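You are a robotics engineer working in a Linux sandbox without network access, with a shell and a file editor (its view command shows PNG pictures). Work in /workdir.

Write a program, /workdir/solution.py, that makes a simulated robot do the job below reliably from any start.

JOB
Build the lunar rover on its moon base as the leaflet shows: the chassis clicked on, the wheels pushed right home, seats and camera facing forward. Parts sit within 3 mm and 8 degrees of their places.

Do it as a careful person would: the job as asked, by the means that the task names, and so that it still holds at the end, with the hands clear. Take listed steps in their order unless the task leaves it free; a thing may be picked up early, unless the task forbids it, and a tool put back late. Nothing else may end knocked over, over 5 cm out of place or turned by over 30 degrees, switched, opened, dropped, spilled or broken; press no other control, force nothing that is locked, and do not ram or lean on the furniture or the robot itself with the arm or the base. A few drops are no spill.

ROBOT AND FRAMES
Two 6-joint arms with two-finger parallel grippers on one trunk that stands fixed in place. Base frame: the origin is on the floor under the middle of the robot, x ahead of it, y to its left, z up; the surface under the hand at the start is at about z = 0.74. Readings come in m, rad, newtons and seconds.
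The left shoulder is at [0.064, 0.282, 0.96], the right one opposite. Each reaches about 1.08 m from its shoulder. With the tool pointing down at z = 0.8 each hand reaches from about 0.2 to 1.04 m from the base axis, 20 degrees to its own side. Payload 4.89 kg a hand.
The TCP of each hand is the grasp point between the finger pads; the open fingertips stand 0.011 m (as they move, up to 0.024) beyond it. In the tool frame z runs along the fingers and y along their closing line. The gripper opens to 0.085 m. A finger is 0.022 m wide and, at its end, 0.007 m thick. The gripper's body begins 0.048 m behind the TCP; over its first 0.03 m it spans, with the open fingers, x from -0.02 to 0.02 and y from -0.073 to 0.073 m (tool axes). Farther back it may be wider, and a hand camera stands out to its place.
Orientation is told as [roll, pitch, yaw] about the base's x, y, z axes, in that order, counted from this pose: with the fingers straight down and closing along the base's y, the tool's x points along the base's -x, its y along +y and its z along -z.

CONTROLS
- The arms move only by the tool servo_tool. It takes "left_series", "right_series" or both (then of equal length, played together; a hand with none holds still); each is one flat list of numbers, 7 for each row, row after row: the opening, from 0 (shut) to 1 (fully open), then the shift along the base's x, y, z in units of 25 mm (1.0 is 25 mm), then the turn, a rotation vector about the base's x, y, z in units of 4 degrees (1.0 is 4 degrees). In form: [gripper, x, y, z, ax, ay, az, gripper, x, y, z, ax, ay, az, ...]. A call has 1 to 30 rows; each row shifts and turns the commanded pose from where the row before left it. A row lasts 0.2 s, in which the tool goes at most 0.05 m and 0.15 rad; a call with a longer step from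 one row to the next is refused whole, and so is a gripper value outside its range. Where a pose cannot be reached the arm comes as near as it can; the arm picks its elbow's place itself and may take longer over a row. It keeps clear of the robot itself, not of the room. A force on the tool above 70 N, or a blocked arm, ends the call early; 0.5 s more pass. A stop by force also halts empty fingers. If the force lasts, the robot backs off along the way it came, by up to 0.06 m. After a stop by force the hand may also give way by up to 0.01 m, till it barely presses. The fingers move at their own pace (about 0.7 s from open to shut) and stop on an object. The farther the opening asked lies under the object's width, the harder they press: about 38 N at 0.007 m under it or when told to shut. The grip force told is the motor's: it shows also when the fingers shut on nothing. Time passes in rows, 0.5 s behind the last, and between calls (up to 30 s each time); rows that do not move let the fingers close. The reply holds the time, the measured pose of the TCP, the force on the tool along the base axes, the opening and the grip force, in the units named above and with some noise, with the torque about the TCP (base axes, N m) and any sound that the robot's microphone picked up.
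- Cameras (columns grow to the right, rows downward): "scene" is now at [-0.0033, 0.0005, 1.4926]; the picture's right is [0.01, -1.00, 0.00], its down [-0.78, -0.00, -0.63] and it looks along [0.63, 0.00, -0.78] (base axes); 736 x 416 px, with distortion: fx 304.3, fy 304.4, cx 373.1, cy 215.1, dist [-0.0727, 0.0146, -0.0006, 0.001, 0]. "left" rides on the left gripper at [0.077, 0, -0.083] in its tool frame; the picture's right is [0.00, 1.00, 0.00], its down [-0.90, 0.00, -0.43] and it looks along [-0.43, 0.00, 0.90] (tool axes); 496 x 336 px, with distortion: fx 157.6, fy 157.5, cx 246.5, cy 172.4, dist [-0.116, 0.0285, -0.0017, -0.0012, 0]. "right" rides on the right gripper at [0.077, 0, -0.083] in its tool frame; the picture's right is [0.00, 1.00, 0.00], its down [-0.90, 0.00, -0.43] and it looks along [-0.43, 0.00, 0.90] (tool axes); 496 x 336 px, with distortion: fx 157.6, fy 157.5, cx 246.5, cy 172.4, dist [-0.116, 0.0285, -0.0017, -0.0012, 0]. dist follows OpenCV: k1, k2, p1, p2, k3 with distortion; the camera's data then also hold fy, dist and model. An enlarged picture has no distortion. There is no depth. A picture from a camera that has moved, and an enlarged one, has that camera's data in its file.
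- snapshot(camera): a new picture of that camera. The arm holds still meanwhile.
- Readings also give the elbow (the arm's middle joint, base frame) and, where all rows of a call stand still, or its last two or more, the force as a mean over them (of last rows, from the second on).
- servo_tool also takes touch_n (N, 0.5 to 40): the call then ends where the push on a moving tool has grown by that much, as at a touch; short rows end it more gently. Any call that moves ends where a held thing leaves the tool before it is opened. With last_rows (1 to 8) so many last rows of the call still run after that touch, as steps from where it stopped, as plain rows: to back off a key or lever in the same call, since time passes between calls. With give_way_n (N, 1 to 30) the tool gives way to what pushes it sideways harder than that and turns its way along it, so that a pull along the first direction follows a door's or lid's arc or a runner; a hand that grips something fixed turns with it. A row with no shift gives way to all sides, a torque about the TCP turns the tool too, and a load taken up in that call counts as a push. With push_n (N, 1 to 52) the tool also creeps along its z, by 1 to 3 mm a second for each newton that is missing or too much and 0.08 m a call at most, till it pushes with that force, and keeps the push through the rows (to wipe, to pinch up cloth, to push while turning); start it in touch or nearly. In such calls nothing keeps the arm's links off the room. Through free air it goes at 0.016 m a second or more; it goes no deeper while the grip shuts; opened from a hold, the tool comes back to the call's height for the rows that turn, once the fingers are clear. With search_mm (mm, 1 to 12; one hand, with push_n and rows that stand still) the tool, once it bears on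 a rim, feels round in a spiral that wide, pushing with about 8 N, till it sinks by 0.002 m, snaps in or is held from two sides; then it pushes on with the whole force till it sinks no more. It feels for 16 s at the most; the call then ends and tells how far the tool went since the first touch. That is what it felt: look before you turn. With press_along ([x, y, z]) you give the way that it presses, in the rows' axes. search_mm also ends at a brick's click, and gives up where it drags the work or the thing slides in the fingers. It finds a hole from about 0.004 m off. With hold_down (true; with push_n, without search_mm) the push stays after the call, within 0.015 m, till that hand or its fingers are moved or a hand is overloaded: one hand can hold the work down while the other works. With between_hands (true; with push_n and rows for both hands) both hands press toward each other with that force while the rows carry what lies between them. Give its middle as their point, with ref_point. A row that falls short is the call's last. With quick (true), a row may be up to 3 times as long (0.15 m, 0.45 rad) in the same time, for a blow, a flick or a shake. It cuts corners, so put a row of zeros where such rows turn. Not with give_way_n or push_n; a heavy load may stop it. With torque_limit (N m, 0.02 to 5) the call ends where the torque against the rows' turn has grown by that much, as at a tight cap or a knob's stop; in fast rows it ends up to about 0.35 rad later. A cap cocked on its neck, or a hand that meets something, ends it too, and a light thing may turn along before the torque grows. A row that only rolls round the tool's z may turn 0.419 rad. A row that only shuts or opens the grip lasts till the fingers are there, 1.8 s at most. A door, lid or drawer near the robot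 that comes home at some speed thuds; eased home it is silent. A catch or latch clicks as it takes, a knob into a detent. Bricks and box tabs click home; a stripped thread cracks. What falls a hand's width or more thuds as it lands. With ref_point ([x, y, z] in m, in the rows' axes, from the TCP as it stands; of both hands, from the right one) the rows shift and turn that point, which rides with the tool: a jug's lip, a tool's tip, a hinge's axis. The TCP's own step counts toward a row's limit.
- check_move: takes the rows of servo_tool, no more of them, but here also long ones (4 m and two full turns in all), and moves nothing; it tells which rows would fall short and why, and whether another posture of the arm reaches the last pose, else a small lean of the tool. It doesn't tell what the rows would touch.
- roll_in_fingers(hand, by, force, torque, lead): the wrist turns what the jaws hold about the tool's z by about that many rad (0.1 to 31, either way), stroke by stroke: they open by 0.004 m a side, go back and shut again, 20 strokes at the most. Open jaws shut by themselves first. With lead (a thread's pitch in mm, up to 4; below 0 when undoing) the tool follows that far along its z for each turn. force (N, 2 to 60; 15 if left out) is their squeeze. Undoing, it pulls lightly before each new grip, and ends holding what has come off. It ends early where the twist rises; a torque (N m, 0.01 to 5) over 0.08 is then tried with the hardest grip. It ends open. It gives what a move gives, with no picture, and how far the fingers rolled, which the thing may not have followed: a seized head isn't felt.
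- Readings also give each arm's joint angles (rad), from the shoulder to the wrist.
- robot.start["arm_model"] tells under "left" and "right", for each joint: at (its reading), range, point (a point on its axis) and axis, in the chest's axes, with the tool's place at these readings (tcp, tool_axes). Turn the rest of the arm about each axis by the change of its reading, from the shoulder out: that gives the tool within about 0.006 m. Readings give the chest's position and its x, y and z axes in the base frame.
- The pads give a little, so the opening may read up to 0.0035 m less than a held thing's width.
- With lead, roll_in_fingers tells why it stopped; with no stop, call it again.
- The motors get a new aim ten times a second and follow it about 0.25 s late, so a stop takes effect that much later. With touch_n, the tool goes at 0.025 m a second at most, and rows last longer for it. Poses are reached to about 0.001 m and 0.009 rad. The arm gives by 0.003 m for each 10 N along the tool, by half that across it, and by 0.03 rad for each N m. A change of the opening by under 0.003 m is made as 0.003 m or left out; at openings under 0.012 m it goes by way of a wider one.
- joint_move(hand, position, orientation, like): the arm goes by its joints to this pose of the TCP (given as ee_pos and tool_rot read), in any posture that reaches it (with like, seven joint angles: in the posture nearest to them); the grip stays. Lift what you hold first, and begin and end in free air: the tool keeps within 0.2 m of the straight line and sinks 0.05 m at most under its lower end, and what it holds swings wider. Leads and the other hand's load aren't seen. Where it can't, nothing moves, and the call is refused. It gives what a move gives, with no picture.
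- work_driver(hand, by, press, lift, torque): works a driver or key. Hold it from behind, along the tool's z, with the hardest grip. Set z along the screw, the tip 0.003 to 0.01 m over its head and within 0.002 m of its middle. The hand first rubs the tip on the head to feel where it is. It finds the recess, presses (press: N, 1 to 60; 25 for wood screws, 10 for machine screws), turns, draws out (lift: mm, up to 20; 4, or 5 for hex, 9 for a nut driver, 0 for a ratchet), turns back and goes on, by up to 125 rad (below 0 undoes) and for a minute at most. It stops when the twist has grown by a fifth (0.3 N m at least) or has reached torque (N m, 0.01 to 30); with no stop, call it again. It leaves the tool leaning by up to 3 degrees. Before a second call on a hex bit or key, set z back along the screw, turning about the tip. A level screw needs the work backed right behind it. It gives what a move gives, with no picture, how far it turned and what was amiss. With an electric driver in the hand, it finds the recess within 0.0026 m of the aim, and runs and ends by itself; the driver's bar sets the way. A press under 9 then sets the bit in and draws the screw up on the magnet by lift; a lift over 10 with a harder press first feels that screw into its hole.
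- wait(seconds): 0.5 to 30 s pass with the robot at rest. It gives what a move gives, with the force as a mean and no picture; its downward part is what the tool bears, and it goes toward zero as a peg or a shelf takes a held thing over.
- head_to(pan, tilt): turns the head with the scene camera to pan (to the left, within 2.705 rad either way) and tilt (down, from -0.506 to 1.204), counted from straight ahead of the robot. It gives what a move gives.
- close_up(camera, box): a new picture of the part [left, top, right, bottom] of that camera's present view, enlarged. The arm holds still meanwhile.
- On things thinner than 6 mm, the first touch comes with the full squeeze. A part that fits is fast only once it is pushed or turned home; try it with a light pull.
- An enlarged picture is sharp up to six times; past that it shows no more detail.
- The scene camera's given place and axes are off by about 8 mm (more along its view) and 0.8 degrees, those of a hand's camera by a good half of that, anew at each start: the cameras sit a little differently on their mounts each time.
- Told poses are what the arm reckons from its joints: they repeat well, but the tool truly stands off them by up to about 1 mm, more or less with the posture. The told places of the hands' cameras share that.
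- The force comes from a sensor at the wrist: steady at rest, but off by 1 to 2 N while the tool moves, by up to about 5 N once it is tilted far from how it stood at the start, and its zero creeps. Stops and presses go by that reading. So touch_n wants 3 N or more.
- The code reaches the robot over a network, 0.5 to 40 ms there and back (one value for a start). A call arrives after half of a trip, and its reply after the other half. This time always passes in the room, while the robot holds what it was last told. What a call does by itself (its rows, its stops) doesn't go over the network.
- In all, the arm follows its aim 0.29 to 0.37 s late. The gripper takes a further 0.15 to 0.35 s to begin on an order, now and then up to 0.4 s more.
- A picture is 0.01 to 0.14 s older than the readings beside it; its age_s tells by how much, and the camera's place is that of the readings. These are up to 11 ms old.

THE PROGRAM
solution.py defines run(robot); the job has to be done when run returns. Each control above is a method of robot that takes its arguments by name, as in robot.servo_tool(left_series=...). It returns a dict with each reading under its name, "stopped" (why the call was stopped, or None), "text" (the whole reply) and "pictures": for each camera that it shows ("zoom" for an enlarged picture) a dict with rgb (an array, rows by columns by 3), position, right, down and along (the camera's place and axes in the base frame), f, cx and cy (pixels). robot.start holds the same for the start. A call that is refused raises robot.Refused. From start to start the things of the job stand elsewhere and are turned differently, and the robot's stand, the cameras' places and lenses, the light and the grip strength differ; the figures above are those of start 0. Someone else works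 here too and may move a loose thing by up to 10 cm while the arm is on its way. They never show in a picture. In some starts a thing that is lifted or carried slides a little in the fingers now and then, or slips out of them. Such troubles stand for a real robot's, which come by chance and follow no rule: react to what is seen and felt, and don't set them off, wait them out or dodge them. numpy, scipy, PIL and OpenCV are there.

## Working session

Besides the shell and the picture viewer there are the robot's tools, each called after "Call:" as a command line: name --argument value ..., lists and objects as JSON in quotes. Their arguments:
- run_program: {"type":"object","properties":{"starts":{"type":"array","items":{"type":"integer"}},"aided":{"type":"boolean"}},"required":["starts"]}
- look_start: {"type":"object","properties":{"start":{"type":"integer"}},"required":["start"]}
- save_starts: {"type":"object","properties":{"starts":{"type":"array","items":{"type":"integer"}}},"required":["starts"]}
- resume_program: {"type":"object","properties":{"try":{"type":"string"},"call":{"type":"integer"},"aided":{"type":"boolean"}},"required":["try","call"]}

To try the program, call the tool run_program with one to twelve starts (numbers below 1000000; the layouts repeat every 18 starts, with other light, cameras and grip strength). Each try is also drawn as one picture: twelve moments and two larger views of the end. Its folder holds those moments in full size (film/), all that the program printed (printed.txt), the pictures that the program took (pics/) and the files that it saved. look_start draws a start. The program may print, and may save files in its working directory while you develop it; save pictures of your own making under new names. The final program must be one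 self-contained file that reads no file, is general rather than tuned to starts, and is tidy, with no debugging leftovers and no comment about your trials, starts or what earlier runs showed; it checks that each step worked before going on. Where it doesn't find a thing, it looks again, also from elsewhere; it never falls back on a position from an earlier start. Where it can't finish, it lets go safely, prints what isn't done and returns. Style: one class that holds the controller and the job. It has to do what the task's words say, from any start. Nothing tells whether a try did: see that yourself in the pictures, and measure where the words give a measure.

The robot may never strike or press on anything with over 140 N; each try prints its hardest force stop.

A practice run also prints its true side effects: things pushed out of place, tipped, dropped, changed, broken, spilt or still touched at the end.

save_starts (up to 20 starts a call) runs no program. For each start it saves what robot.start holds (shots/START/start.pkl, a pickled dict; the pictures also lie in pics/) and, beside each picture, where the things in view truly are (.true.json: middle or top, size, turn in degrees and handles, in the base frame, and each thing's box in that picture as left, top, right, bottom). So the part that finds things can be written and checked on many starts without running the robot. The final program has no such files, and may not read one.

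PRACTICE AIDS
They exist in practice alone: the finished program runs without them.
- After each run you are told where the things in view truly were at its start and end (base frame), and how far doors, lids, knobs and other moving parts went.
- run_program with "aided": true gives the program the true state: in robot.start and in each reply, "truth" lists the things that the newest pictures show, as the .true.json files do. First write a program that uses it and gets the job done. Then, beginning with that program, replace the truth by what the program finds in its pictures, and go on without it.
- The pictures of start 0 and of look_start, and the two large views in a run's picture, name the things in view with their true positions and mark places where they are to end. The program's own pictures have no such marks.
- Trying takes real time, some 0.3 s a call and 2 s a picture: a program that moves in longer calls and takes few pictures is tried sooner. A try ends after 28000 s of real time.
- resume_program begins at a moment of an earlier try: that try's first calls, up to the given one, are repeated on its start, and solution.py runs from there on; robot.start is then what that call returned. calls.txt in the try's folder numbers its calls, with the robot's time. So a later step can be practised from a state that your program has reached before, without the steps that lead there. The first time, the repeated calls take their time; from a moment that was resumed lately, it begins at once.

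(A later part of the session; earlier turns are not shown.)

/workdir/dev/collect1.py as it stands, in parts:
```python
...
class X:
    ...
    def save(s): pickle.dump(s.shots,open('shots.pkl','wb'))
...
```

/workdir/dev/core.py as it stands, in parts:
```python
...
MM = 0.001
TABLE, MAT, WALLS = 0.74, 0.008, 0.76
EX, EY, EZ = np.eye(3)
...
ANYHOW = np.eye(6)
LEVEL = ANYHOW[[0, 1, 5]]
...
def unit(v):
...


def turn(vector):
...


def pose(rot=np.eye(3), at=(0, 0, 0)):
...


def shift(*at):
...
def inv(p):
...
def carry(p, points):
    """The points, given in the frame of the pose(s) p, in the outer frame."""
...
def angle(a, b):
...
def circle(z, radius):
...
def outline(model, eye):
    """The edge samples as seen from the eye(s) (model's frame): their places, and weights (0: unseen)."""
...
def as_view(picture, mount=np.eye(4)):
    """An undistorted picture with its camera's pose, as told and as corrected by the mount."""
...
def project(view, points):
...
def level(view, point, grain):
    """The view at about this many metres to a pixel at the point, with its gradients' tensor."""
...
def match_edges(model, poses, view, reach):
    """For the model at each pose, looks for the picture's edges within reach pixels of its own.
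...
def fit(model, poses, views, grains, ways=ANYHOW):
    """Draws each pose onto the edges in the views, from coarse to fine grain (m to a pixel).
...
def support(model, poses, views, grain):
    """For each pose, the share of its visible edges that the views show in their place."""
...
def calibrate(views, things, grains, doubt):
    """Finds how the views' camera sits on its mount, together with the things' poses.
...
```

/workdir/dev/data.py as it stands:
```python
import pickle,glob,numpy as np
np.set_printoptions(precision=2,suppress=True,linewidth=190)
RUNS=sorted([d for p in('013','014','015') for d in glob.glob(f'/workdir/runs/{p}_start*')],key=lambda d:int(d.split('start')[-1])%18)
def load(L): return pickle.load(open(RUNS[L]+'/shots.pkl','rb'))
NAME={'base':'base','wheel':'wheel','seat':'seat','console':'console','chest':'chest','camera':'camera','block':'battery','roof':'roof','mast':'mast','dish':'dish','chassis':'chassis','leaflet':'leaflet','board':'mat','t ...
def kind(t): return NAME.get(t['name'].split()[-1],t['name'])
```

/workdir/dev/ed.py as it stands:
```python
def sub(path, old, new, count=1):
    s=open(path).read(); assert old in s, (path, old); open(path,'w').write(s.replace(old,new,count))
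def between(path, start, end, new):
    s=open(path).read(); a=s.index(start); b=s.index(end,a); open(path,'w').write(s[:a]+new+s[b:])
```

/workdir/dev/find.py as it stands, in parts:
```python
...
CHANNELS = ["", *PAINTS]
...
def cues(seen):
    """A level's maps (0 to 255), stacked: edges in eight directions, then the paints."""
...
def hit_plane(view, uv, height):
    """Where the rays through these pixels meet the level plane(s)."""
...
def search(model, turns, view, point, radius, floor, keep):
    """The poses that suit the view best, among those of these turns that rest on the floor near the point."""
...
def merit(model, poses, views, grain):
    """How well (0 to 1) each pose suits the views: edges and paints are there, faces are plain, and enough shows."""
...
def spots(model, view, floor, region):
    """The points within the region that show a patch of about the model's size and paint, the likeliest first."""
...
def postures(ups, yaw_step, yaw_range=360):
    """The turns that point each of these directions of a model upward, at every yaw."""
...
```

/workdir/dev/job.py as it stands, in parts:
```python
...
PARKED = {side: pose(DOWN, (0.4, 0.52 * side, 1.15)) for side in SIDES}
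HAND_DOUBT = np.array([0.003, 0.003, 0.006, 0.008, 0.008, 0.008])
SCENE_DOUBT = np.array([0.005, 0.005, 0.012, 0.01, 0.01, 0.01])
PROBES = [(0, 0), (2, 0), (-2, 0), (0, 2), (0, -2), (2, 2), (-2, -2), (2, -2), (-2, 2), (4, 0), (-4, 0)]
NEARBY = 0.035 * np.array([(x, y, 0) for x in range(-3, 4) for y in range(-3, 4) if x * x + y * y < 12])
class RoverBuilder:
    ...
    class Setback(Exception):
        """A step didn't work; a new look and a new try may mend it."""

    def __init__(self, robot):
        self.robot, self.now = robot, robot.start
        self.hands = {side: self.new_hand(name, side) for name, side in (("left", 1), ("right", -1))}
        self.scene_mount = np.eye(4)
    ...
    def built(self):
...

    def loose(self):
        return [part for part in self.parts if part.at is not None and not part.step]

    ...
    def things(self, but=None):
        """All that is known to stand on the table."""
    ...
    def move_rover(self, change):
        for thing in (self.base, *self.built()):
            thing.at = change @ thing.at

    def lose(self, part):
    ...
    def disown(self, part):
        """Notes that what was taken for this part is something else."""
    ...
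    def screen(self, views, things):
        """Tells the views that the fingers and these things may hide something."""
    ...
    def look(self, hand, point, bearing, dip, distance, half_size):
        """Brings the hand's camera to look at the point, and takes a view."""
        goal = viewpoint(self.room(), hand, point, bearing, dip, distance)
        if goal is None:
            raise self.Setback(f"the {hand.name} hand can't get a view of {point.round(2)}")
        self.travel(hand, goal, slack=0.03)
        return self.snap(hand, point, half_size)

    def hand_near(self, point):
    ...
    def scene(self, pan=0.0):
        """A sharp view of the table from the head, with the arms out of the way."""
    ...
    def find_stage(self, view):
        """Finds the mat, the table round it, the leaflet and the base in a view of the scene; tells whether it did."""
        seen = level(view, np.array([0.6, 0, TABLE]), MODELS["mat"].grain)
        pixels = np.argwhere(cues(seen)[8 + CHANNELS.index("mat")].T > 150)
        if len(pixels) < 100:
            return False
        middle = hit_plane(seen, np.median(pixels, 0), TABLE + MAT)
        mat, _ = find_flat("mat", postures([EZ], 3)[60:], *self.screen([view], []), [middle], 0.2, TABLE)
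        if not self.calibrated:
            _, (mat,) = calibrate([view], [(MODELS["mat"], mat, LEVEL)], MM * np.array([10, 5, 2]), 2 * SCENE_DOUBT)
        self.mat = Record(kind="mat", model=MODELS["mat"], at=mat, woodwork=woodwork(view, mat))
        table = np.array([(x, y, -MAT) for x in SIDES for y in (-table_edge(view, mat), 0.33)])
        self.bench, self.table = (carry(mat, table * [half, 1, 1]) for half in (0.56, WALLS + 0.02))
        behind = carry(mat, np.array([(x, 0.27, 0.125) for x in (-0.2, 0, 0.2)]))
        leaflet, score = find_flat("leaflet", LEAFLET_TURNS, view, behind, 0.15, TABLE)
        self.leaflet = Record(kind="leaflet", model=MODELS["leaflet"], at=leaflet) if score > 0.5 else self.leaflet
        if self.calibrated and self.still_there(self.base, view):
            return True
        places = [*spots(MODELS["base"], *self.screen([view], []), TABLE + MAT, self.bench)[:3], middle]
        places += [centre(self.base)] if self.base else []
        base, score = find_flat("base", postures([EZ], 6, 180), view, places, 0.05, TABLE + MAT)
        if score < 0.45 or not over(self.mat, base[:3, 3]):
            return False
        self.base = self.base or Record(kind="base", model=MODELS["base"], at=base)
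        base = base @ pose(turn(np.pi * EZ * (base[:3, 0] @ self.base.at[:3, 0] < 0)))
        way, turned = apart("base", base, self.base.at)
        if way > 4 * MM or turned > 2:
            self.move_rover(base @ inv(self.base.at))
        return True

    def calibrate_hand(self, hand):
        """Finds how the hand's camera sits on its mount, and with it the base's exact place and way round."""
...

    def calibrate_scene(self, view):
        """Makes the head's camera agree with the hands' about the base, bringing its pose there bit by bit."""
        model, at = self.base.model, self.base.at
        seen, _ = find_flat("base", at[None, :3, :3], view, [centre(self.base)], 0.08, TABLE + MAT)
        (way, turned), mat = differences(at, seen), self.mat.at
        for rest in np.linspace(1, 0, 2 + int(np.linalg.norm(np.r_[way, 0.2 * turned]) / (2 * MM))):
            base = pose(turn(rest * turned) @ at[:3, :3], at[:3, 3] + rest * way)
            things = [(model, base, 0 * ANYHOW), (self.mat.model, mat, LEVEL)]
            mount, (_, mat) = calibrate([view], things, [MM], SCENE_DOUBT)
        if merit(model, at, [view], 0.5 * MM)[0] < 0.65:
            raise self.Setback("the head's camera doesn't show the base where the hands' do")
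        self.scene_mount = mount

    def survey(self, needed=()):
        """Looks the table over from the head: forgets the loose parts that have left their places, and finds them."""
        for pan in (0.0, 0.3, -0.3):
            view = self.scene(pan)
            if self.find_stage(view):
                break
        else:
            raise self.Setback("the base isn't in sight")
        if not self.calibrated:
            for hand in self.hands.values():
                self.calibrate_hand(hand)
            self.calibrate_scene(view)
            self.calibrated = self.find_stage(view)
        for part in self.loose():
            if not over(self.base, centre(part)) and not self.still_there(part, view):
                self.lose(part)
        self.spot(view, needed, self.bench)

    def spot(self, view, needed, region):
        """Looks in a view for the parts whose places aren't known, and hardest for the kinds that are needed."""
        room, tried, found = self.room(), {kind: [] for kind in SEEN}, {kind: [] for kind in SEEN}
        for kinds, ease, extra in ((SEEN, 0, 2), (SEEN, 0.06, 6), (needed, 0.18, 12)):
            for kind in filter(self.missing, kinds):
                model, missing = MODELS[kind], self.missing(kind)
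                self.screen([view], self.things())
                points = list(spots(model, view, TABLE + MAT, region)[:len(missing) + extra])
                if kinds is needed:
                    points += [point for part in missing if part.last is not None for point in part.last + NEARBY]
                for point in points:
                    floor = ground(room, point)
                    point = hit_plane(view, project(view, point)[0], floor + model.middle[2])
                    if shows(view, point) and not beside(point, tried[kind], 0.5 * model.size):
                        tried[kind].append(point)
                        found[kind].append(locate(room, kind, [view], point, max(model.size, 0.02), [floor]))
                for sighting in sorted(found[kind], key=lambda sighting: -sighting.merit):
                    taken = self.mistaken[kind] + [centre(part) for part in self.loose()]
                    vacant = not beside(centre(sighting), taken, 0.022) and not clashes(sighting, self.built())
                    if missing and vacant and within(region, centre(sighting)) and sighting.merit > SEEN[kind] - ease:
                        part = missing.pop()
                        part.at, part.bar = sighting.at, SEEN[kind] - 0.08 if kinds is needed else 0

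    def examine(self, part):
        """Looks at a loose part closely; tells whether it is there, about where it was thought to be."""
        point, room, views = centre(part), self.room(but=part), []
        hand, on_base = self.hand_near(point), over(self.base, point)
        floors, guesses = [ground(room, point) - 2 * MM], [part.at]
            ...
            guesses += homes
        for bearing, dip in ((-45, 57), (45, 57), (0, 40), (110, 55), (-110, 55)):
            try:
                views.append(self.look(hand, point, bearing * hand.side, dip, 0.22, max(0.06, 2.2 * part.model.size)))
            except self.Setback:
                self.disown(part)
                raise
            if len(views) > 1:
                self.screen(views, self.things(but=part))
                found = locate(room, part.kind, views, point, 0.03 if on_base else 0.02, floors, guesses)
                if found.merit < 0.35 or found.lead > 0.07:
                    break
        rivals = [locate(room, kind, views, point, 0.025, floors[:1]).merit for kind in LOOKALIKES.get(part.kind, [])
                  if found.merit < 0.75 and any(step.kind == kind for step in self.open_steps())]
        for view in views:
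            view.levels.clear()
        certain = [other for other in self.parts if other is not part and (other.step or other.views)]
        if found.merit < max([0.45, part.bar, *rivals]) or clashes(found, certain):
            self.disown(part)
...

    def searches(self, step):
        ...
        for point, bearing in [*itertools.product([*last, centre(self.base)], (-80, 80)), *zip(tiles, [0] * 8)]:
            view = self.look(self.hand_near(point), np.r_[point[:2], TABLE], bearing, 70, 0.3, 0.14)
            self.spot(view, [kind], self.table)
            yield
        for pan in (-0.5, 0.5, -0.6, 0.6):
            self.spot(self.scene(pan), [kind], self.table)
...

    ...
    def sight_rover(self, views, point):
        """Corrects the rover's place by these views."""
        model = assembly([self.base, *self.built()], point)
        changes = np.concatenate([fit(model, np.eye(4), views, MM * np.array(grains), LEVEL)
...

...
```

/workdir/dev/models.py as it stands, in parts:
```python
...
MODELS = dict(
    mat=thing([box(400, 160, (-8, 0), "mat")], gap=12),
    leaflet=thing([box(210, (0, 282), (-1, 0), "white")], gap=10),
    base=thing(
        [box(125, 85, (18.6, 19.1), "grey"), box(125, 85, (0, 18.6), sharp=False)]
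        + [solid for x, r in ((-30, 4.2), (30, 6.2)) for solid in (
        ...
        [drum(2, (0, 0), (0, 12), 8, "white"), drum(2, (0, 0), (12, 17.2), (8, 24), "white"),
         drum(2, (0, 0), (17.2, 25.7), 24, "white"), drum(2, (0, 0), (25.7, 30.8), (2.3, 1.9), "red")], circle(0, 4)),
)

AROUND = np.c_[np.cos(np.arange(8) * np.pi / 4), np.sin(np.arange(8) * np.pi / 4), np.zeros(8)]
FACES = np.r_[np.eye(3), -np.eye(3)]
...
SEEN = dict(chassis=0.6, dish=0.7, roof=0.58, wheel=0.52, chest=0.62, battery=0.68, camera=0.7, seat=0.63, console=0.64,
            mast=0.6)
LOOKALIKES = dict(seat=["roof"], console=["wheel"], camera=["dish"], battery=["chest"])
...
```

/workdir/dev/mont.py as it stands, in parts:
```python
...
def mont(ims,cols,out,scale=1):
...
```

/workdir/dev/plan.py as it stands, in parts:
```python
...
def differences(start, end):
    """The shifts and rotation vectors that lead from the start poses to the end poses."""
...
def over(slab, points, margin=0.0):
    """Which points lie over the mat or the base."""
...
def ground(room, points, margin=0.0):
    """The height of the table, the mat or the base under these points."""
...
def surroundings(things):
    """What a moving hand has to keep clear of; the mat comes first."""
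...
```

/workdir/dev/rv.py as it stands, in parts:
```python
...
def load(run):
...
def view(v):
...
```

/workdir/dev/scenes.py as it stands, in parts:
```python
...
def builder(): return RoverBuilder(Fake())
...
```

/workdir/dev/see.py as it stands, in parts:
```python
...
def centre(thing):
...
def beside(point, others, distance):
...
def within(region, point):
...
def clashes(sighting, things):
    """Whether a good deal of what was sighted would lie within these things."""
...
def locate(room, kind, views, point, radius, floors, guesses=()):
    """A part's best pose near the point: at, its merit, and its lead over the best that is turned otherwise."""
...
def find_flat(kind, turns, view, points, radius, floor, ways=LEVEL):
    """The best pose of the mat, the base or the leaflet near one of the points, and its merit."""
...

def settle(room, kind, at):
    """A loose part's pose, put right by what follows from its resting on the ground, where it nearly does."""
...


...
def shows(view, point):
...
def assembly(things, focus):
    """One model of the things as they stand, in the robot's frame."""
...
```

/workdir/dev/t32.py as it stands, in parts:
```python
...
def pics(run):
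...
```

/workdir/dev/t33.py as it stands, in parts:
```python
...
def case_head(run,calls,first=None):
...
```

```bash
cd /workdir/dev; grep -H " locate " ../runs/02[4-9]*/log.txt | python -c "
import sys,re,collections,numpy as np
D=collections.defaultdict(list)
for l in sys.stdin:
    m=re.search(r'runs/(\w+).*#\s*(\d+).*locate (\w+) n(\d) m([-\d.]+) lead([-\d.]+) T(\d+) \[(.*?)\] (err \[(.*?)\])?',l)
    e=np.linalg.norm([float(x) for x in m[10].split()]) if m[10] else -1
    D[m[3]].append((float(m[5]),e,int(m[7]),m[1],m[2]))
for k,v in D.items():
    good=sorted(x for x in v if 0<=x[1]<4); bad=sorted(x for x in v if x[1]>12); unk=sorted(x for x in v if x[1]<0)
    print(k,len(v),'good low',[(x[0],x[2]) for x in good[:7]],'| bad high',[(x[0],round(x[1])) for x in bad[-7:]],'| unk low',[(x[0],x[2]) for x in unk[:5]], '| mid',[(x[0],round(x[1]),x[2]) for x in v if 4<=x[1]<=12])
"
```

```text
chassis 39 good low [(0.7, 1), (0.7, 0), (0.71, 0), (0.71, 1), (0.71, 0), (0.72, 0), (0.72, 0)] | bad high [] | unk low [(0.69, 0), (0.72, 0), (0.73, 0), (0.75, 0), (0.75, 0)] | mid []
seat 180 good low [(0.48, 7), (0.52, 5), (0.59, 90), (0.6, 0), (0.6, 125), (0.6, 125), (0.6, 125)] | bad high [(0.59, 393), (0.6, 214), (0.6, 393), (0.62, 392), (0.62, 393), (0.65, 356), (0.66, 309)] | unk low [(0.6, 1), (0.63, 90), (0.64, 1), (0.64, 1), (0.65, 0)] | mid [(0.48, 7, 24), (0.51, 5, 3)]
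roof 177 good low [(0.63, 18), (0.64, 28), (0.69, 1), (0.71, 28), (0.71, 0), (0.74, 0), (0.75, 0)] | bad high [(0.37, 282), (0.42, 337), (0.44, 246), (0.45, 315), (0.46, 414), (0.49, 333), (0.49, 333)] | unk low [(0.18, 67), (0.2, 111), (0.21, 63), (0.21, 88), (0.24, 84)] | mid [(0.35, 7, 167), (0.51, 8, 162), (0.34, 9, 179), (0.4, 6, 116)]
camera 80 good low [(0.65, 92), (0.66, 92), (0.66, 1), (0.67, 91), (0.67, 92), (0.67, 0), (0.68, 91)] | bad high [(0.56, 195), (0.57, 191), (0.57, 197), (0.58, 192), (0.58, 197), (0.58, 201), (0.59, 197)] | unk low [(0.63, 1), (0.75, 0), (0.75, 1), (0.75, 1), (0.78, 0)] | mid []
dish 82 good low [(0.72, 47), (0.75, 47), (0.77, 46), (0.78, 26), (0.79, 0), (0.8, 1), (0.8, 26)] | bad high [(0.47, 427), (0.52, 274), (0.58, 272), (0.65, 242), (0.67, 227), (0.67, 272), (0.74, 265)] | unk low [(0.29, 81), (0.36, 106), (0.37, 105), (0.76, 0), (0.84, 0)] | mid []
wheel 202 good low [(0.32, 9), (0.52, 7), (0.54, 90), (0.55, 0), (0.58, 92), (0.58, 90), (0.58, 90)] | bad high [(0.32, 55), (0.33, 493), (0.33, 499), (0.34, 529), (0.45, 36), (0.49, 92), (0.55, 52)] | unk low [(0.17, 70), (0.59, 90), (0.6, 90), (0.6, 91), (0.63, 90)] | mid [(0.53, 6, 90), (0.51, 8, 66), (0.61, 8, 59), (0.56, 8, 66), (0.63, 10, 68), (0.56, 6, 69), (0.46, 9, 90), (0.58, 6, 70)]
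console 82 good low [(0.56, 90), (0.58, 20), (0.59, 2), (0.6, 20), (0.61, 0), (0.62, 90), (0.63, 74)] | bad high [(0.54, 143), (0.55, 112), (0.59, 112), (0.62, 100), (0.65, 99), (0.67, 104), (0.7, 226)] | unk low [(0.66, 1), (0.66, 90), (0.7, 1), (0.71, 91), (0.72, 91)] | mid []
chest 134 good low [(0.59, 1), (0.63, 2), (0.64, 0), (0.64, 4), (0.64, 0), (0.67, 0), (0.67, 0)] | bad high [(0.5, 137), (0.5, 141), (0.5, 214), (0.52, 125), (0.53, 213), (0.59, 69), (0.62, 67)] | unk low [(0.65, 0), (0.67, 14), (0.68, 0), (0.7, 0), (0.71, 1)] | mid [(0.64, 5, 10), (0.58, 5, 18), (0.6, 6, 31), (0.51, 6, 6), (0.39, 5, 34), (0.52, 5, 16)]
battery 74 good low [(0.73, 1), (0.73, 0), (0.74, 18), (0.75, 0), (0.75, 1), (0.77, 13), (0.78, 18)] | bad high [(0.52, 210), (0.52, 210), (0.52, 214), (0.53, 210), (0.56, 286), (0.57, 290), (0.69, 266)] | unk low [(0.72, 0), (0.77, 0), (0.79, 14), (0.83, 0), (0.86, 0)] | mid []
mast 47 good low [(0.53, 0), (0.53, 1), (0.54, 0), (0.55, 94), (0.56, 0), (0.57, 0), (0.58, 0)] | bad high [(0.31, 781), (0.32, 767), (0.32, 776), (0.37, 793)] | unk low [(0.53, 0), (0.62, 0), (0.63, 0), (0.67, 0), (0.69, 0)] | mid [(0.43, 5, 91)]
```

```bash
cd /workdir/dev; cat > t37.py <<'P'
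"""collect hand views of the loose mast with its fitted pose"""
from rv import *
import os
out=[]
for d in sorted(glob.glob('/workdir/runs/02[4-9]*')):
    if not os.path.exists(d+'/views.pkl'): continue
    V=load(os.path.basename(d)); L=open(d+'/log.txt').read().split('\n')
    import re
    for l in L:
        m=re.search(r'#\s*(\d+).*locate mast n(\d) m([\d.]+) .* T(\d+) \[(.*?)\]',l)
        if not m or float(m[3])<.42: continue
        c,n=int(m[1]),int(m[2]); vs=[u for u in V if u['call']<=c][-n:]
        out.append(dict(run=os.path.basename(d),views=vs,point=np.array([float(x) for x in m[5].split()])*MM,merit=float(m[3]),T=int(m[4])))
pickle.dump(out,open('/tmp/masts.pkl','wb')); print(len(out),[(o['run'][-6:],o['T'],o['merit']) for o in out])
P
PYTHONPATH=.:$PYTHONPATH timeout 560 python t37.py
cat > t38.py <<'P'
from t36 import *
D=pickle.load(open('/tmp/masts.pkl','rb')); M=MODELS['mast']; C=[]
for o in D:
    vs=[view(u) for u in o['views']]; T=[Record(kind=k,model=MODELS[k],at=a) for k,a,_ in o['views'][-1]['things'] if k!='mast']
    room=surroundings(T); f=locate(room,'mast',vs,o['point'],.02,[float(ground(room,o['point']))-.002]); C.append((o['run'],o['views'],f.at,f.merit))
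at,mount=pickle.load(open('/tmp/m2025.pkl','rb'))
pickle.dump(C,open('/tmp/masts2.pkl','wb')); print([(round(c[3],2),o['merit']) for c,o in zip(C,D)])
P
PYTHONPATH=.:$PYTHONPATH timeout 560 python t38.py
```

```text
43 [('art103', 0, 0.67), ('art107', 0, 0.66), ('art108', 0, 0.6), ('tart97', 0, 0.68), ('tart98', 0, 0.62), ('tart99', 95, 0.7), ('tart99', 95, 0.67), ('art109', 0, 0.67), ('art110', 0, 0.56), ('art111', 0, 0.62), ('art112', 0, 0.69), ('art113', 0, 0.68), ('art114', 0, 0.66), ('art118', 0, 0.63), ('art119', 0, 0.6), ('art120', 0, 0.53), ('art122', 0, 0.62), ('art122', 0, 0.61), ('art123', 0, 0.69), ('art124', 0, 0.63), ('art136', 0, 0.62), ('art137', 0, 0.69), ('art138', 0, 0.53), ('art140', 0, 0.67), ('art141', 0, 0.69), ('art142', 0, 0.63), ('art144', 0, 0.54), ('art146', 0, 0.58), ('art147', 0, 0.68), ('art149', 0, 0.6), ('art151', 0, 0.71), ('art151', 1, 0.53), ('art153', 95, 0.69), ('art153', 94, 0.55), ('art153', 91, 0.43), ('art153', 95, 0.61), ('art162', 0, 0.59), ('art164', 0, 0.57), ('art164', 0, 0.63), ('art165', 0, 0.63), ('art167', 0, 0.71), ('art167', 0, 0.67), ('art170', 0, 0.62)]
[(np.float64(0.67), 0.67), (np.float64(0.66), 0.66), (np.float64(0.61), 0.6), (np.float64(0.68), 0.68), (np.float64(0.62), 0.62), (np.float64(0.7), 0.7), (np.float64(0.66), 0.67), (np.float64(0.67), 0.67), (np.float64(0.56), 0.56), (np.float64(0.62), 0.62), (np.float64(0.69), 0.69), (np.float64(0.68), 0.68), (np.float64(0.66), 0.66), (np.float64(0.62), 0.63), (np.float64(0.6), 0.6), (np.float64(0.53), 0.53), (np.float64(0.62), 0.62), (np.float64(0.61), 0.61), (np.float64(0.69), 0.69), (np.float64(0.63), 0.63), (np.float64(0.62), 0.62), (np.float64(0.68), 0.69), (np.float64(0.53), 0.53), (np.float64(0.67), 0.67), (np.float64(0.69), 0.69), (np.float64(0.62), 0.63), (np.float64(0.54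), 0.54), (np.float64(0.58), 0.58), (np.float64(0.68), 0.68), (np.float64(0.61), 0.6), (np.float64(0.71), 0.71), (np.float64(0.47), 0.53), (np.float64(0.68), 0.69), (np.float64(0.56), 0.55), (np.float64(0.59), 0.43), (np.float64(0.61), 0.61), (np.float64(0.6), 0.59), (np.float64(0.57), 0.57), (np.float64(0.57), 0.63), (np.float64(0.64), 0.63), (np.float64(0.7), 0.71), (np.float64(0.42), 0.67), (np.float64(0.62), 0.62)]
```

```bash
cd /workdir/dev; cat > t39.py <<'P'
from t36 import *
C=pickle.load(open('/tmp/masts2.pkl','rb')); M=MODELS['mast']
at,mount=pickle.load(open('/tmp/m2025.pkl','rb')); get=pics('034_start2025')
cases=[([view(u) for u in c[1]],c[2]) for c in C if c[3]>.52]+[([as_view(get(c),mount) for c in (480,482)],at)]
def stats(M,cases,refit=False):
    key=[(round(p[2]*1e3) if l==0 else int(p[2]*1e3>14)+int(p[2]*1e3>18)+int(p[2]*1e3>62),round(np.hypot(*p[:2])*1e3,1),int(abs(l))) for p,l in zip(M.point,M.limb)]
    S=collections.defaultdict(lambda:np.zeros(5)); terms=[]
    for vs,T in cases:
        if refit: T=fit(M,T,vs,[.5*MM])[0]
        for v in vs:
            f=match_edges(M,T[None],level(v,T[:3,3],.5*MM),2.0); h=np.minimum(1,1.3*f.sure)*np.exp(-(f.miss/1.3)**2)
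            g=f.gradient[0]@T[:3,:3]; P=carry(inv(T),f.points[0]); rad=np.sum(g[:,:2]*unit(P[:,:2]),1); n2=np.sum(g*g,1)
            for k,w,hh,s,m,r,z,n in zip(key,f.weight[0],h[0],f.sure[0],f.miss[0],rad,g[:,2],n2):
                if w>0: S[k+(w>.5,)]+=[w,w*hh,w*s*m*r/n*1e3,w*s*m*z/n*1e3,w*s]
        m=merit(M,T,vs,.5*MM)[0]; s=support(M,T,vs,.5*MM)[0]; terms.append((m,s,m-.7*s))
    for k in sorted(S): x=S[k]; print(k,f'w{x[0]/len(cases):.1f} hit {x[1]/x[0]:.2f} dr {x[2]/x[4]:.2f} dz {x[3]/x[4]:.2f}')
    terms=np.array(terms); print(np.percentile(terms,[0,10,50],axis=0),terms[-1])
if __name__=='__main__': stats(M,cases)
P
PYTHONPATH=.:$PYTHONPATH timeout 560 python t39.py
```

```text
(0, np.float64(0.0), 1, np.False_) w9.6 hit 0.64 dr -0.11 dz -0.00
(0, np.float64(0.0), 1, np.True_) w6.0 hit 0.79 dr -0.01 dz -0.00
(0, np.float64(4.4), 0, np.False_) w1.2 hit 0.42 dr 0.10 dz 0.18
(0, np.float64(4.4), 0, np.True_) w0.0 hit 0.26 dr -0.30 dz 0.75
(0, np.float64(10.0), 0, np.False_) w1.3 hit 0.80 dr -0.02 dz -0.01
(0, np.float64(10.0), 0, np.True_) w26.3 hit 0.74 dr 0.02 dz -0.01
(2, np.float64(0.0), 1, np.False_) w1.2 hit 0.63 dr -0.28 dz -0.00
(2, np.float64(0.0), 1, np.True_) w52.3 hit 0.81 dr -0.12 dz 0.00
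(3, np.float64(0.0), 1, np.True_) w12.5 hit 0.60 dr -0.08 dz -0.00
(14, np.float64(10.0), 0, np.False_) w0.2 hit 0.61 dr 0.03 dz 0.15
(14, np.float64(10.0), 0, np.True_) w8.9 hit 0.83 dr -0.01 dz -0.01
(18, np.float64(6.0), 0, np.False_) w0.8 hit 0.36 dr -0.09 dz -0.03
(18, np.float64(6.0), 0, np.True_) w14.8 hit 0.69 dr -0.08 dz 0.02
(62, np.float64(3.5), 0, np.False_) w0.0 hit 0.27 dr -0.16 dz 0.18
(62, np.float64(3.5), 0, np.True_) w8.3 hit 0.58 dr -0.09 dz 0.02
(62, np.float64(6.0), 0, np.False_) w5.9 hit 0.59 dr -0.04 dz 0.03
(62, np.float64(6.0), 0, np.True_) w10.8 hit 0.66 dr 0.03 dz 0.03
(72, np.float64(3.5), 0, np.False_) w3.6 hit 0.54 dr -0.02 dz 0.01
(72, np.float64(3.5), 0, np.True_) w9.9 hit 0.72 dr -0.16 dz -0.10
[[0.481 0.516 0.071]
 [0.561 0.648 0.092]
 [0.623 0.71  0.132]] [0.481 0.516 0.12 ]
```

```bash
cd /workdir/dev; cat > t40.py <<'P'
"""true and false merits of the mast from the head, with and without the clutter term"""
from t36 import *
import sys
from data import kind
M=MODELS['mast']; plain=M.plain.copy()
def go(name,me,v,true):
    room=me.room(); me.screen([v],me.things()); out=[]
    pts=list(spots(M,v,TABLE+MAT,me.bench)[:13])
    for flag in (1,0):
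        M.plain=plain&bool(flag); T=[0];F=[0]
        for p in pts:
            fl=ground(room,p); p=hit_plane(v,project(v,p)[0],fl+M.middle[2])
            if not shows(v,p): continue
            f=locate(room,'mast',[v],p,max(M.size,.02),[fl])
            if not within(me.bench,centre(f)) or clashes(f,me.built()) or beside(centre(f),[centre(q) for q in me.loose()],.022): continue
            (T if np.linalg.norm(centre(f)-true)<.02 else F).append(f.merit)
        out.append(f'true {max(T):.2f} false {np.sort(F)[::-1][:2].round(2)}')
    print(name,' | '.join(out),flush=True); M.plain=plain
for name in sys.argv[1:]:
    if name[0] in 'ab':
        me,v=case_head(*{'a':('034_start2025',range(485,497)),'b':('028_start153',range(582,594))}[name]); go(name,me,v,np.array({'a':[.733,-.229,.756],'b':[.661,-.308,.756]}[name])); continue
    pic,mount,base,tr=pickle.load(open(f'/tmp/sc/{name}.pkl','rb'))
    me=builder(); me.base=Record(kind='base',model=MODELS['base'],at=base); me.scene_mount=mount; me.calibrated=True
    v=as_view(pic,mount); v.hand=[]; me.find_stage(v); me.spot(v,[],me.bench); me.lose(me.parts[12])
    go(name,me,v,np.array(next(t['centre'] for t in tr if kind(t)=='mast')))
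P
export PYTHONPATH=.:$PYTHONPATH OMP_NUM_THREADS=1; (timeout 560 python t40.py a b L0 L1 L2 L3 L4 L5 L6 L7 > /tmp/a.txt 2>&1 & timeout 560 python t40.py L8 L9 L10 L11 L12 L13 L14 L15 L16 L17 > /tmp/b.txt 2>&1; wait); cat /tmp/a.txt /tmp/b.txt
```

```text
a true 0.40 false [0.57 0.37] | true 0.59 false [0.63 0.52]
b true 0.58 false [0.58 0.42] | true 0.74 false [0.64 0.6 ]
L0 true 0.68 false [0.74 0.45] | true 0.79 false [0.8  0.63]
L1 true 0.73 false [0.4  0.38] | true 0.88 false [0.54 0.5 ]
L2 true 0.74 false [0.59 0.4 ] | true 0.89 false [0.67 0.54]
L3 true 0.75 false [0.47 0.37] | true 0.90 false [0.54 0.54]
L4 true 0.67 false [0.55 0.32] | true 0.82 false [0.62 0.46]
L5 true 0.69 false [0.47 0.39] | true 0.82 false [0.6  0.55]
L6 true 0.71 false [0.45 0.42] | true 0.85 false [0.51 0.51]
L7 true 0.75 false [0.58 0.46] | true 0.90 false [0.62 0.61]
L8 true 0.73 false [0.42 0.38] | true 0.88 false [0.53 0.52]
L9 true 0.67 false [0.42 0.35] | true 0.78 false [0.6  0.54]
L10 true 0.74 false [0.45 0.43] | true 0.88 false [0.58 0.54]
L11 true 0.77 false [0.4  0.34] | true 0.89 false [0.49 0.47]
L12 true 0.66 false [0.46 0.44] | true 0.80 false [0.58 0.57]
L13 true 0.73 false [0.44 0.42] | true 0.88 false [0.56 0.52]
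L14 true 0.75 false [0.38 0.36] | true 0.91 false [0.55 0.52]
L15 true 0.72 false [0.45 0.43] | true 0.84 false [0.55 0.54]
L16 true 0.75 false [0.45 0.39] | true 0.87 false [0.51 0.49]
L17 true 0.75 false [0.54 0.49] | true 0.90 false [0.62 0.55]
```

```bash
cd /workdir/dev; cat > t41.py <<'P'
from t36 import *
from data import kind
M=MODELS['mast']; ims=[]
for name in ('L0','L2','L7'):
    pic,mount,base,tr=pickle.load(open(f'/tmp/sc/{name}.pkl','rb'))
    me=builder(); me.base=Record(kind='base',model=MODELS['base'],at=base); me.scene_mount=mount; me.calibrated=True
    v=as_view(pic,mount); v.hand=[]; me.find_stage(v); me.spot(v,[],me.bench); true=np.array(next(t['centre'] for t in tr if kind(t)=='mast')); print(centre(me.parts[12]),true); me.lose(me.parts[12])
    room=me.room(); me.screen([v],me.things()); F=[]
    for p in spots(M,v,TABLE+MAT,me.bench)[:13]:
        fl=ground(room,p); p=hit_plane(v,project(v,p)[0],fl+M.middle[2]); f=locate(room,'mast',[v],p,.02,[fl])
        if np.linalg.norm(centre(f)-true)>.02: F.append(f)
    f=max(F,key=lambda f:f.merit); print(f.merit,centre(f),angle(f.at[:3,2],EZ))
    im=v.rgb.copy()
    for p in project(v,carry(f.at,outline(M,carry(inv(f.at),v.camera[None,:3,3])[0])[0]))[0]: im[int(p[1]),int(p[0])]=(255,0,0)
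    u=project(v,centre(f))[0].astype(int); im=np.pad(im,((100,100),(100,100),(0,0))); ims.append(cv2.resize(im[u[1]:u[1]+200,u[0]:u[0]+200],(500,500),interpolation=cv2.INTER_CUBIC))
mont(ims,3,'/tmp/o.png')
P
PYTHONPATH=.:$PYTHONPATH timeout 560 python t41.py
```

```text
[ 0.457 -0.318  0.775] [ 0.453 -0.314  0.784]
0.7055910208956965 [ 0.723 -0.08   0.763] 94.29459606939854
[0.808 0.098 0.782] [0.807 0.096 0.784]
0.4485447402246323 [0.758 0.027 0.769] 126.92126437447719
[ 0.665 -0.349  0.783] [ 0.664 -0.347  0.784]
0.4716291734214284 [0.78  0.549 0.756] 107.06809481154156
```

View /tmp/o.png

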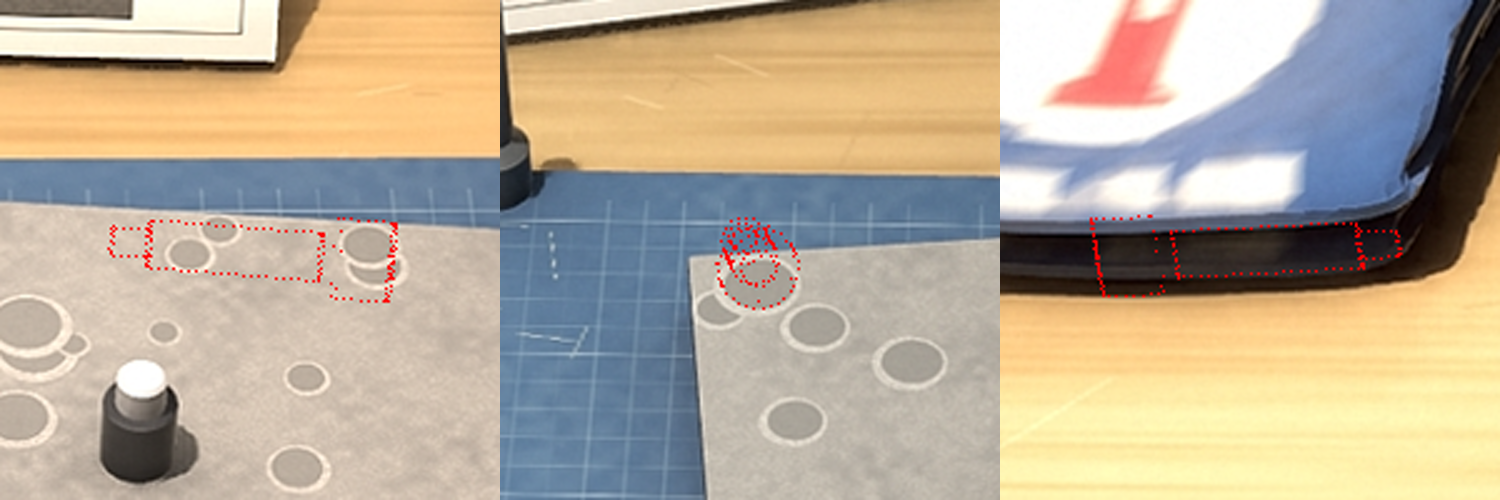

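```bash
cd /workdir/dev; cat > /tmp/e.py <<'P'
from ed import *
sub('models.py','''AROUND = np.c_''','''MODELS["mast"].plain[:] = False  # Its sheen looks like edges.

AROUND = np.c_''')
sub('models.py','''circle(0, 4)),
)

MODELS["mast"]''','''circle(0, 4)),
)
MODELS["mast"]''')
sub('models.py','mast=0.6)','mast=0.68)')
sub('job.py','''        """A step didn't work; a new look and a new try may mend it."""
''','''        """A step didn't work; a new look and a new try may mend it."""

    class NoView(Setback):
        """There is no room for a hand to look at a point in the way asked."""
''')
sub('job.py','''raise self.Setback(f"the {hand.name} hand can't get a view''','''raise self.NoView(f"the {hand.name} hand can't get a view''')
between('job.py','''        for bearing, dip in ((-45, 57), (45, 57)''','''        rivals = [''','''        for bearing, dip in ((-45, 57), (45, 57), (0, 40), (110, 55), (-110, 55)):
            try:
                views.append(self.look(hand, point, bearing * hand.side, dip, 0.22, max(0.06, 2.2 * part.model.size)))
            except self.NoView:
                continue
            except self.Setback:
                self.disown(part)
                raise
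            if len(views) > 1:
                self.screen(views, self.things(but=part))
                found = locate(room, part.kind, views, point, 0.03 if on_base else 0.02, floors, guesses)
                if found.merit < 0.35 or found.lead > 0.07:
                    break
        if len(views) < 2:
            self.disown(part)
            return False
''')
sub('job.py','''        if found.merit < max([0.45, part.bar, *rivals]) or clashes(found, certain):''','''        if found.merit < max(0.45, SEEN[part.kind] - 0.17, part.bar, *rivals) or clashes(found, [self.base, *certain]):''')
sub('job.py','''                    taken = self.mistaken[kind] + [centre(part) for part in self.loose()]
                    vacant = not beside(centre(sighting), taken, 0.022) and not clashes(sighting, self.built())
''','''                    taken = self.mistaken[kind] + [centre(part) for part in self.loose()]
                    vacant = not (beside(centre(sighting), taken, 0.022) or clashes(sighting, self.rover()))
''')
sub('job.py','''    def loose(self):''','''    def rover(self):
        return [self.base, *self.built()]

    def loose(self):''')
sub('job.py','''        for thing in (self.base, *self.built()):''','''        for thing in self.rover():''')
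sub('job.py','''assembly([self.base, *self.built()], point)''','''assembly(self.rover(), point)''')
sub('job.py','''        certain = [other for other in self.parts if other is not part and (other.step or other.views)]
''','''        certain = self.rover() + [other for other in self.loose() if other is not part and other.views]
''')
sub('job.py','clashes(found, [self.base, *certain])','clashes(found, certain)')
sub('job.py','''            view = self.look(self.hand_near(point), np.r_[point[:2], TABLE], bearing, 70, 0.3, 0.14)
            self.spot(view, [kind], self.table)
            yield
''','''            with contextlib.suppress(self.NoView):
                view = self.look(self.hand_near(point), np.r_[point[:2], TABLE], bearing, 70, 0.3, 0.14)
                self.spot(view, [kind], self.table)
            yield
''')
between('job.py','''    def calibrate_scene(self, view):''','''        for part in self.loose():
            if not over(self.base''','''    def calibrate_scene(self, view):
        """Makes the head's camera agree with the hands' about the base, bit by bit; tells whether it does."""
        model, at = self.base.model, self.base.at
        seen, _ = find_flat("base", at[None, :3, :3], view, [centre(self.base)], 0.08, TABLE + MAT)
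        (way, turned), mat = differences(at, seen), self.mat.at
        for rest in np.linspace(1, 0, 2 + int(np.linalg.norm(np.r_[way, 0.2 * turned]) / (2 * MM))):
            base = pose(turn(rest * turned) @ at[:3, :3], at[:3, 3] + rest * way)
            things = [(model, base, 0 * ANYHOW), (self.mat.model, mat, LEVEL)]
            mount, (_, mat) = calibrate([view], things, [MM], SCENE_DOUBT)
        if merit(model, at, [view], 0.5 * MM)[0] > 0.65:
            self.scene_mount, self.calibrated = mount, True
        return self.calibrated

    def calibrate_cameras(self, view):
        """Calibrates all cameras on the base and finds the stage anew in the head's view; tells whether it did."""
        for hand in self.hands.values():
            self.calibrate_hand(hand)
        return self.calibrate_scene(view) and self.find_stage(view)

    def survey(self, needed=()):
        """Looks the table over from the head: forgets the loose parts that have left their places, and finds them."""
        for pan in (0.0, 0.3, -0.3, 0.15, -0.15):
            view = self.scene(pan)
            if self.find_stage(view) and (self.calibrated or self.calibrate_cameras(view)):
                break
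        else:
            raise self.Setback("the head's camera doesn't show the base clearly")
''')
P
PYTHONPATH=.:$PYTHONPATH python /tmp/e.py; ./t35s.sh 0
```

```text
025_start114   first 0.56 [-69.  -8.] base 0.50 mat 0.51 0.45 [628.2  61. ] mount [0. 0. 0.] [0. 0. 0.] 1s

first 81 [0.56 0.81 0.84]
base 81 [0.5  0.84 0.87]
mat 81 [0.51 0.69 0.73]
```

```bash
cd /workdir/dev; cat > t42.py <<'P'
from t32 import *
import sys
from data import kind
pic,tr=pickle.load(open(f'/tmp/first/{sys.argv[1]}.pkl','rb')); print([t for t in tr if kind(t) in('base','mat')])
view=as_view(pic); view.hand=[]; me=builder(); M=MODELS['mat']
seen = level(view, np.array([0.6, 0, TABLE]), MODELS["mat"].grain)
pixels = np.argwhere(cues(seen)[8 + CHANNELS.index("mat")].T > 150)
middle = hit_plane(seen, np.median(pixels, 0), TABLE + MAT)
mat, s = find_flat("mat", postures([EZ], 3)[60:], *me.screen([view], []), [middle], 0.2, TABLE); print(mat[:3,3],s)
im=view.rgb.copy()
def dr(at,c):
    for p in project(view,carry(at,M.point))[0]: cv2.circle(im,(int(p[0]),int(p[1])),2,c,-1)
dr(mat,(255,0,0))
m,(mat,)=calibrate([view], [(M, mat, LEVEL)], MM * np.array([10, 5, 2]), 2 * SCENE_DOUBT); print(m[:3,3],Rotation.from_matrix(m[:3,:3]).as_rotvec(),mat[:3,3],merit(M,mat,[view],2*MM))
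dr(mat,(0,255,0)); Image.fromarray(im).save('/tmp/o.png')
P
PYTHONPATH=.:$PYTHONPATH timeout 560 python t42.py 025_start114
```

```text
[{'name': 'moon base', 'centre': [0.654, 0.034, 0.772], 'size': [0.25, 0.17, 0.048], 'yaw': -90.0, 'tilt': 0, 'foot_top_z': [0.748, 0.796]}]
[0.583 0.026 0.748] 0.39677003485043877
[0.    0.004 0.031] [-0.024 -0.001  0.001] [0.56  0.048 0.748] [0.534]
```

View /tmp/o.png

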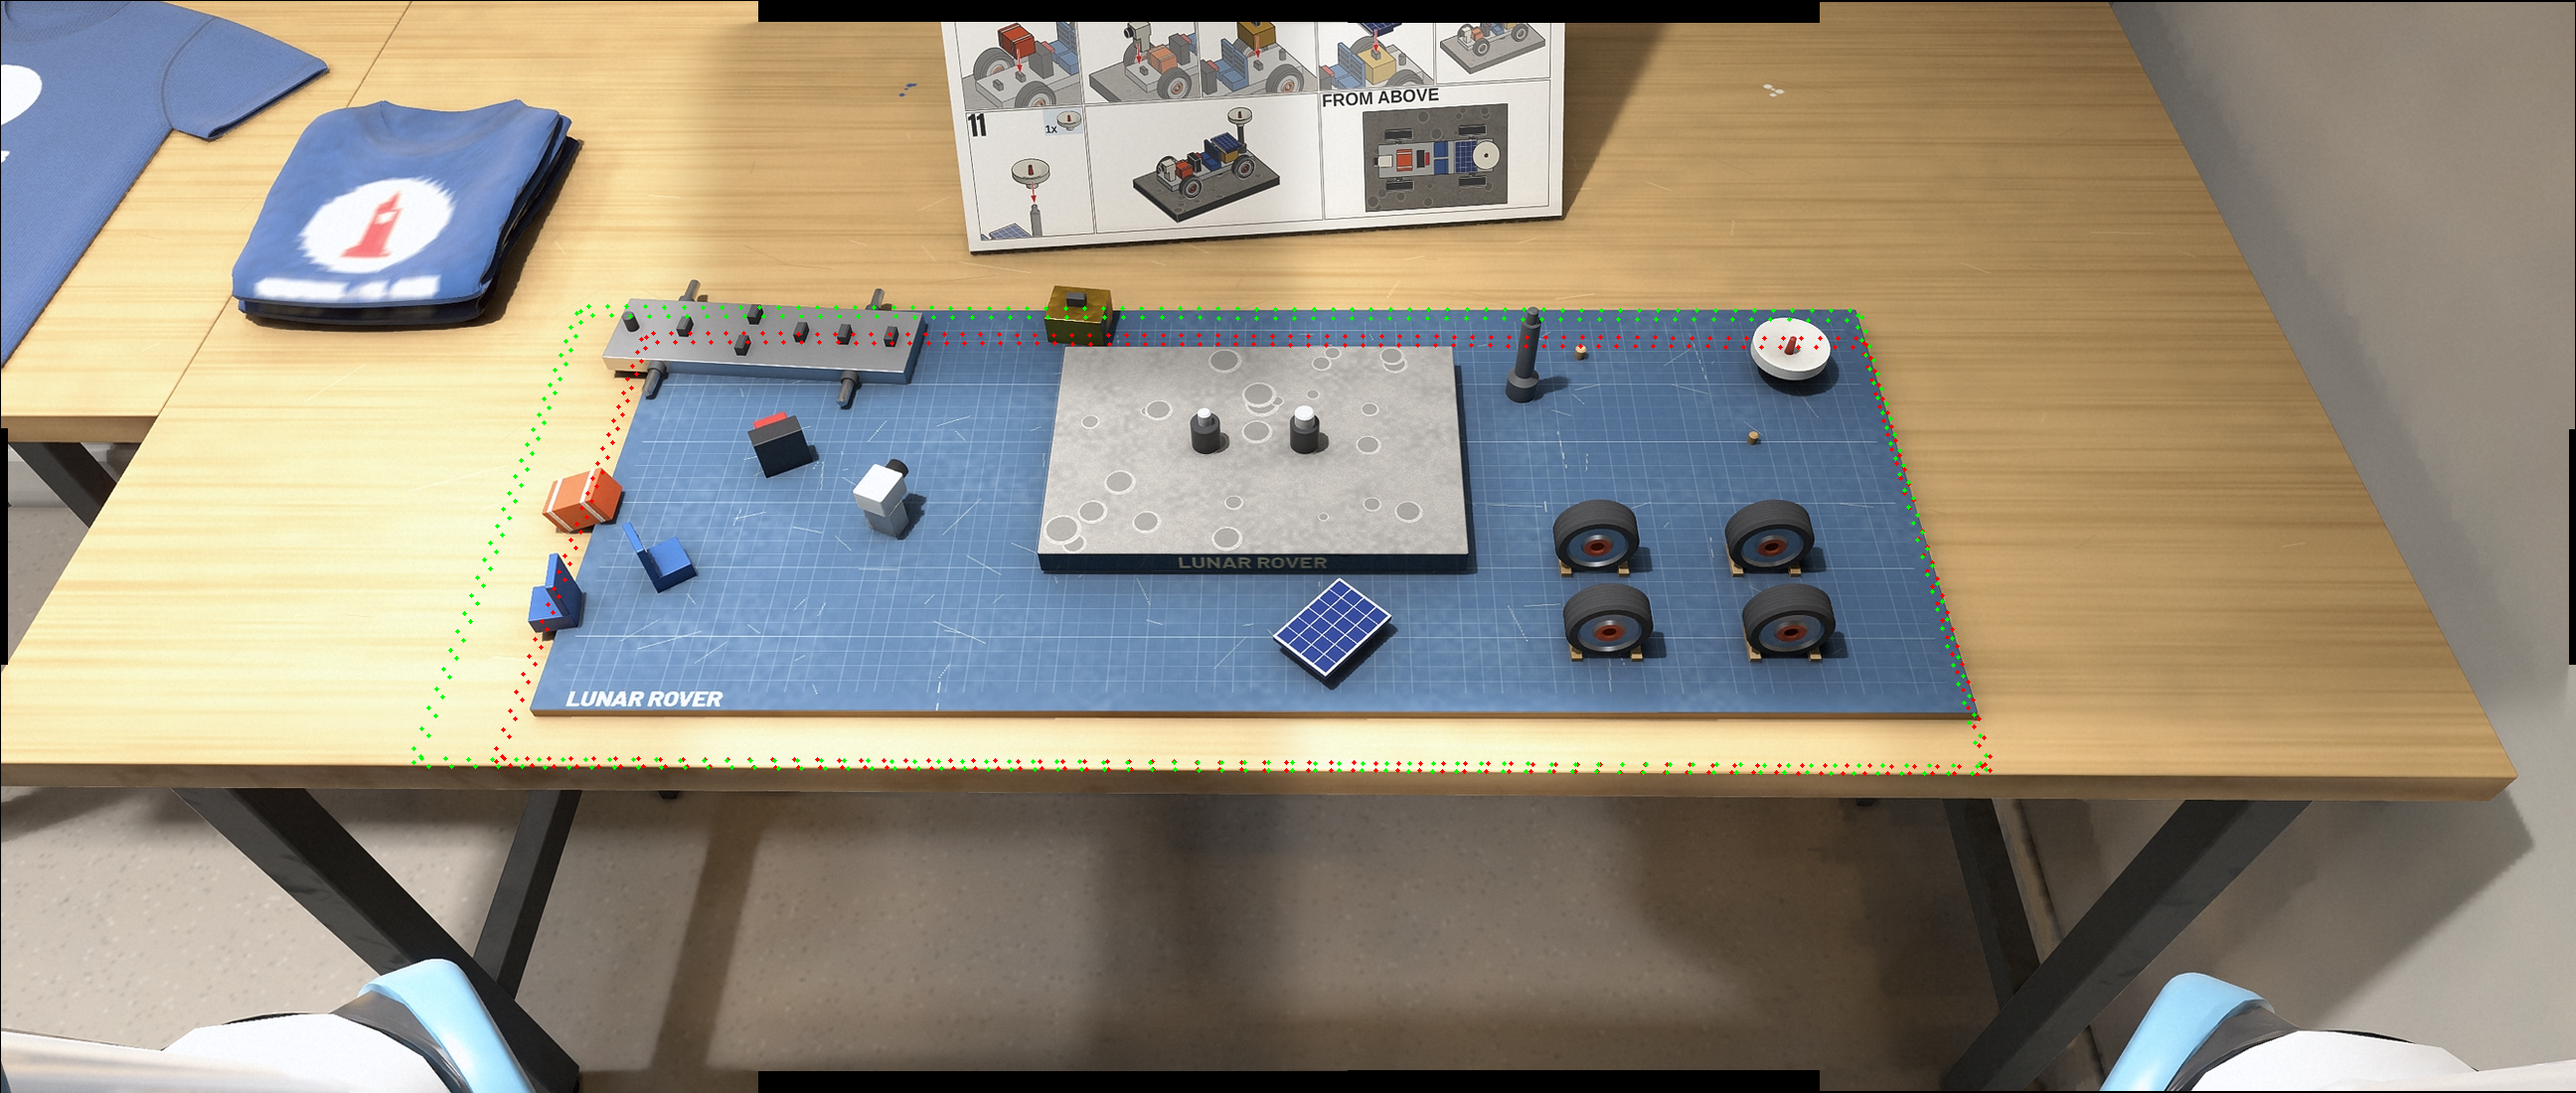

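```bash
cd /workdir/dev; cat > /tmp/e.py <<'P'
from ed import *
sub('job.py','''        if not self.calibrated:
            _, (mat,) = calibrate([view], [(MODELS["mat"], mat, LEVEL)], MM * np.array([10, 5, 2]), 2 * SCENE_DOUBT)
''','''        mat = mat if self.calibrated else gauge(view, mat)
''')
sub('job.py','''HAND_DOUBT = np.array([0.003, 0.003, 0.006, 0.008, 0.008, 0.008])
SCENE_DOUBT = np.array([0.005, 0.005, 0.012, 0.01, 0.01, 0.01])
''','')
sub('see.py','''JOGS =''','''HAND_DOUBT = np.array([0.003, 0.003, 0.006, 0.008, 0.008, 0.008])
SCENE_DOUBT = np.array([0.005, 0.005, 0.012, 0.01, 0.01, 0.01])
JOGS =''')
sub('see.py','''def settle(room''','''def gauge(view, mat):
    """Corrects the head's view roughly by the mat's known size; gives the mat's pose."""
    model, found = MODELS["mat"], []
    for aside in (0, -0.015, 0.015, -0.03, 0.03):
        view.camera = view.told
        things = [(model, mat @ shift(0, aside, 0), LEVEL)]
        _, (at,) = calibrate([view], things, MM * np.array([5, 5, 2]), 2 * SCENE_DOUBT)
        found.append((merit(model, at, [view], 2 * MM)[0], view.camera, at))
    _, view.camera, at = max(found, key=lambda each: each[0])
    return at


def settle(room''')
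P
PYTHONPATH=.:$PYTHONPATH python /tmp/e.py; ./t35s.sh 0; ./t35s.sh 1.5
```

```text
first 81 [0.78 0.81 0.84]
base 81 [0.83 0.84 0.87]
mat 81 [0.67 0.69 0.73]
022_start84    first 0.64 [ 22. -19.] base 0.70 mat 0.64 0.55 [711.7  56.8] mount [ -1.   2. -38.] [-10. -14. -13.] 1s
028_start149   first 0.85 [ 6. 12.] base 0.77 mat 0.69 0.71 [546.2  63.7] mount [ -4.   7. -10.] [-1.  7. 36.] 1s

first 81 [0.64 0.8  0.83]
base 81 [0.7  0.81 0.86]
mat 81 [0.64 0.68 0.72]
```

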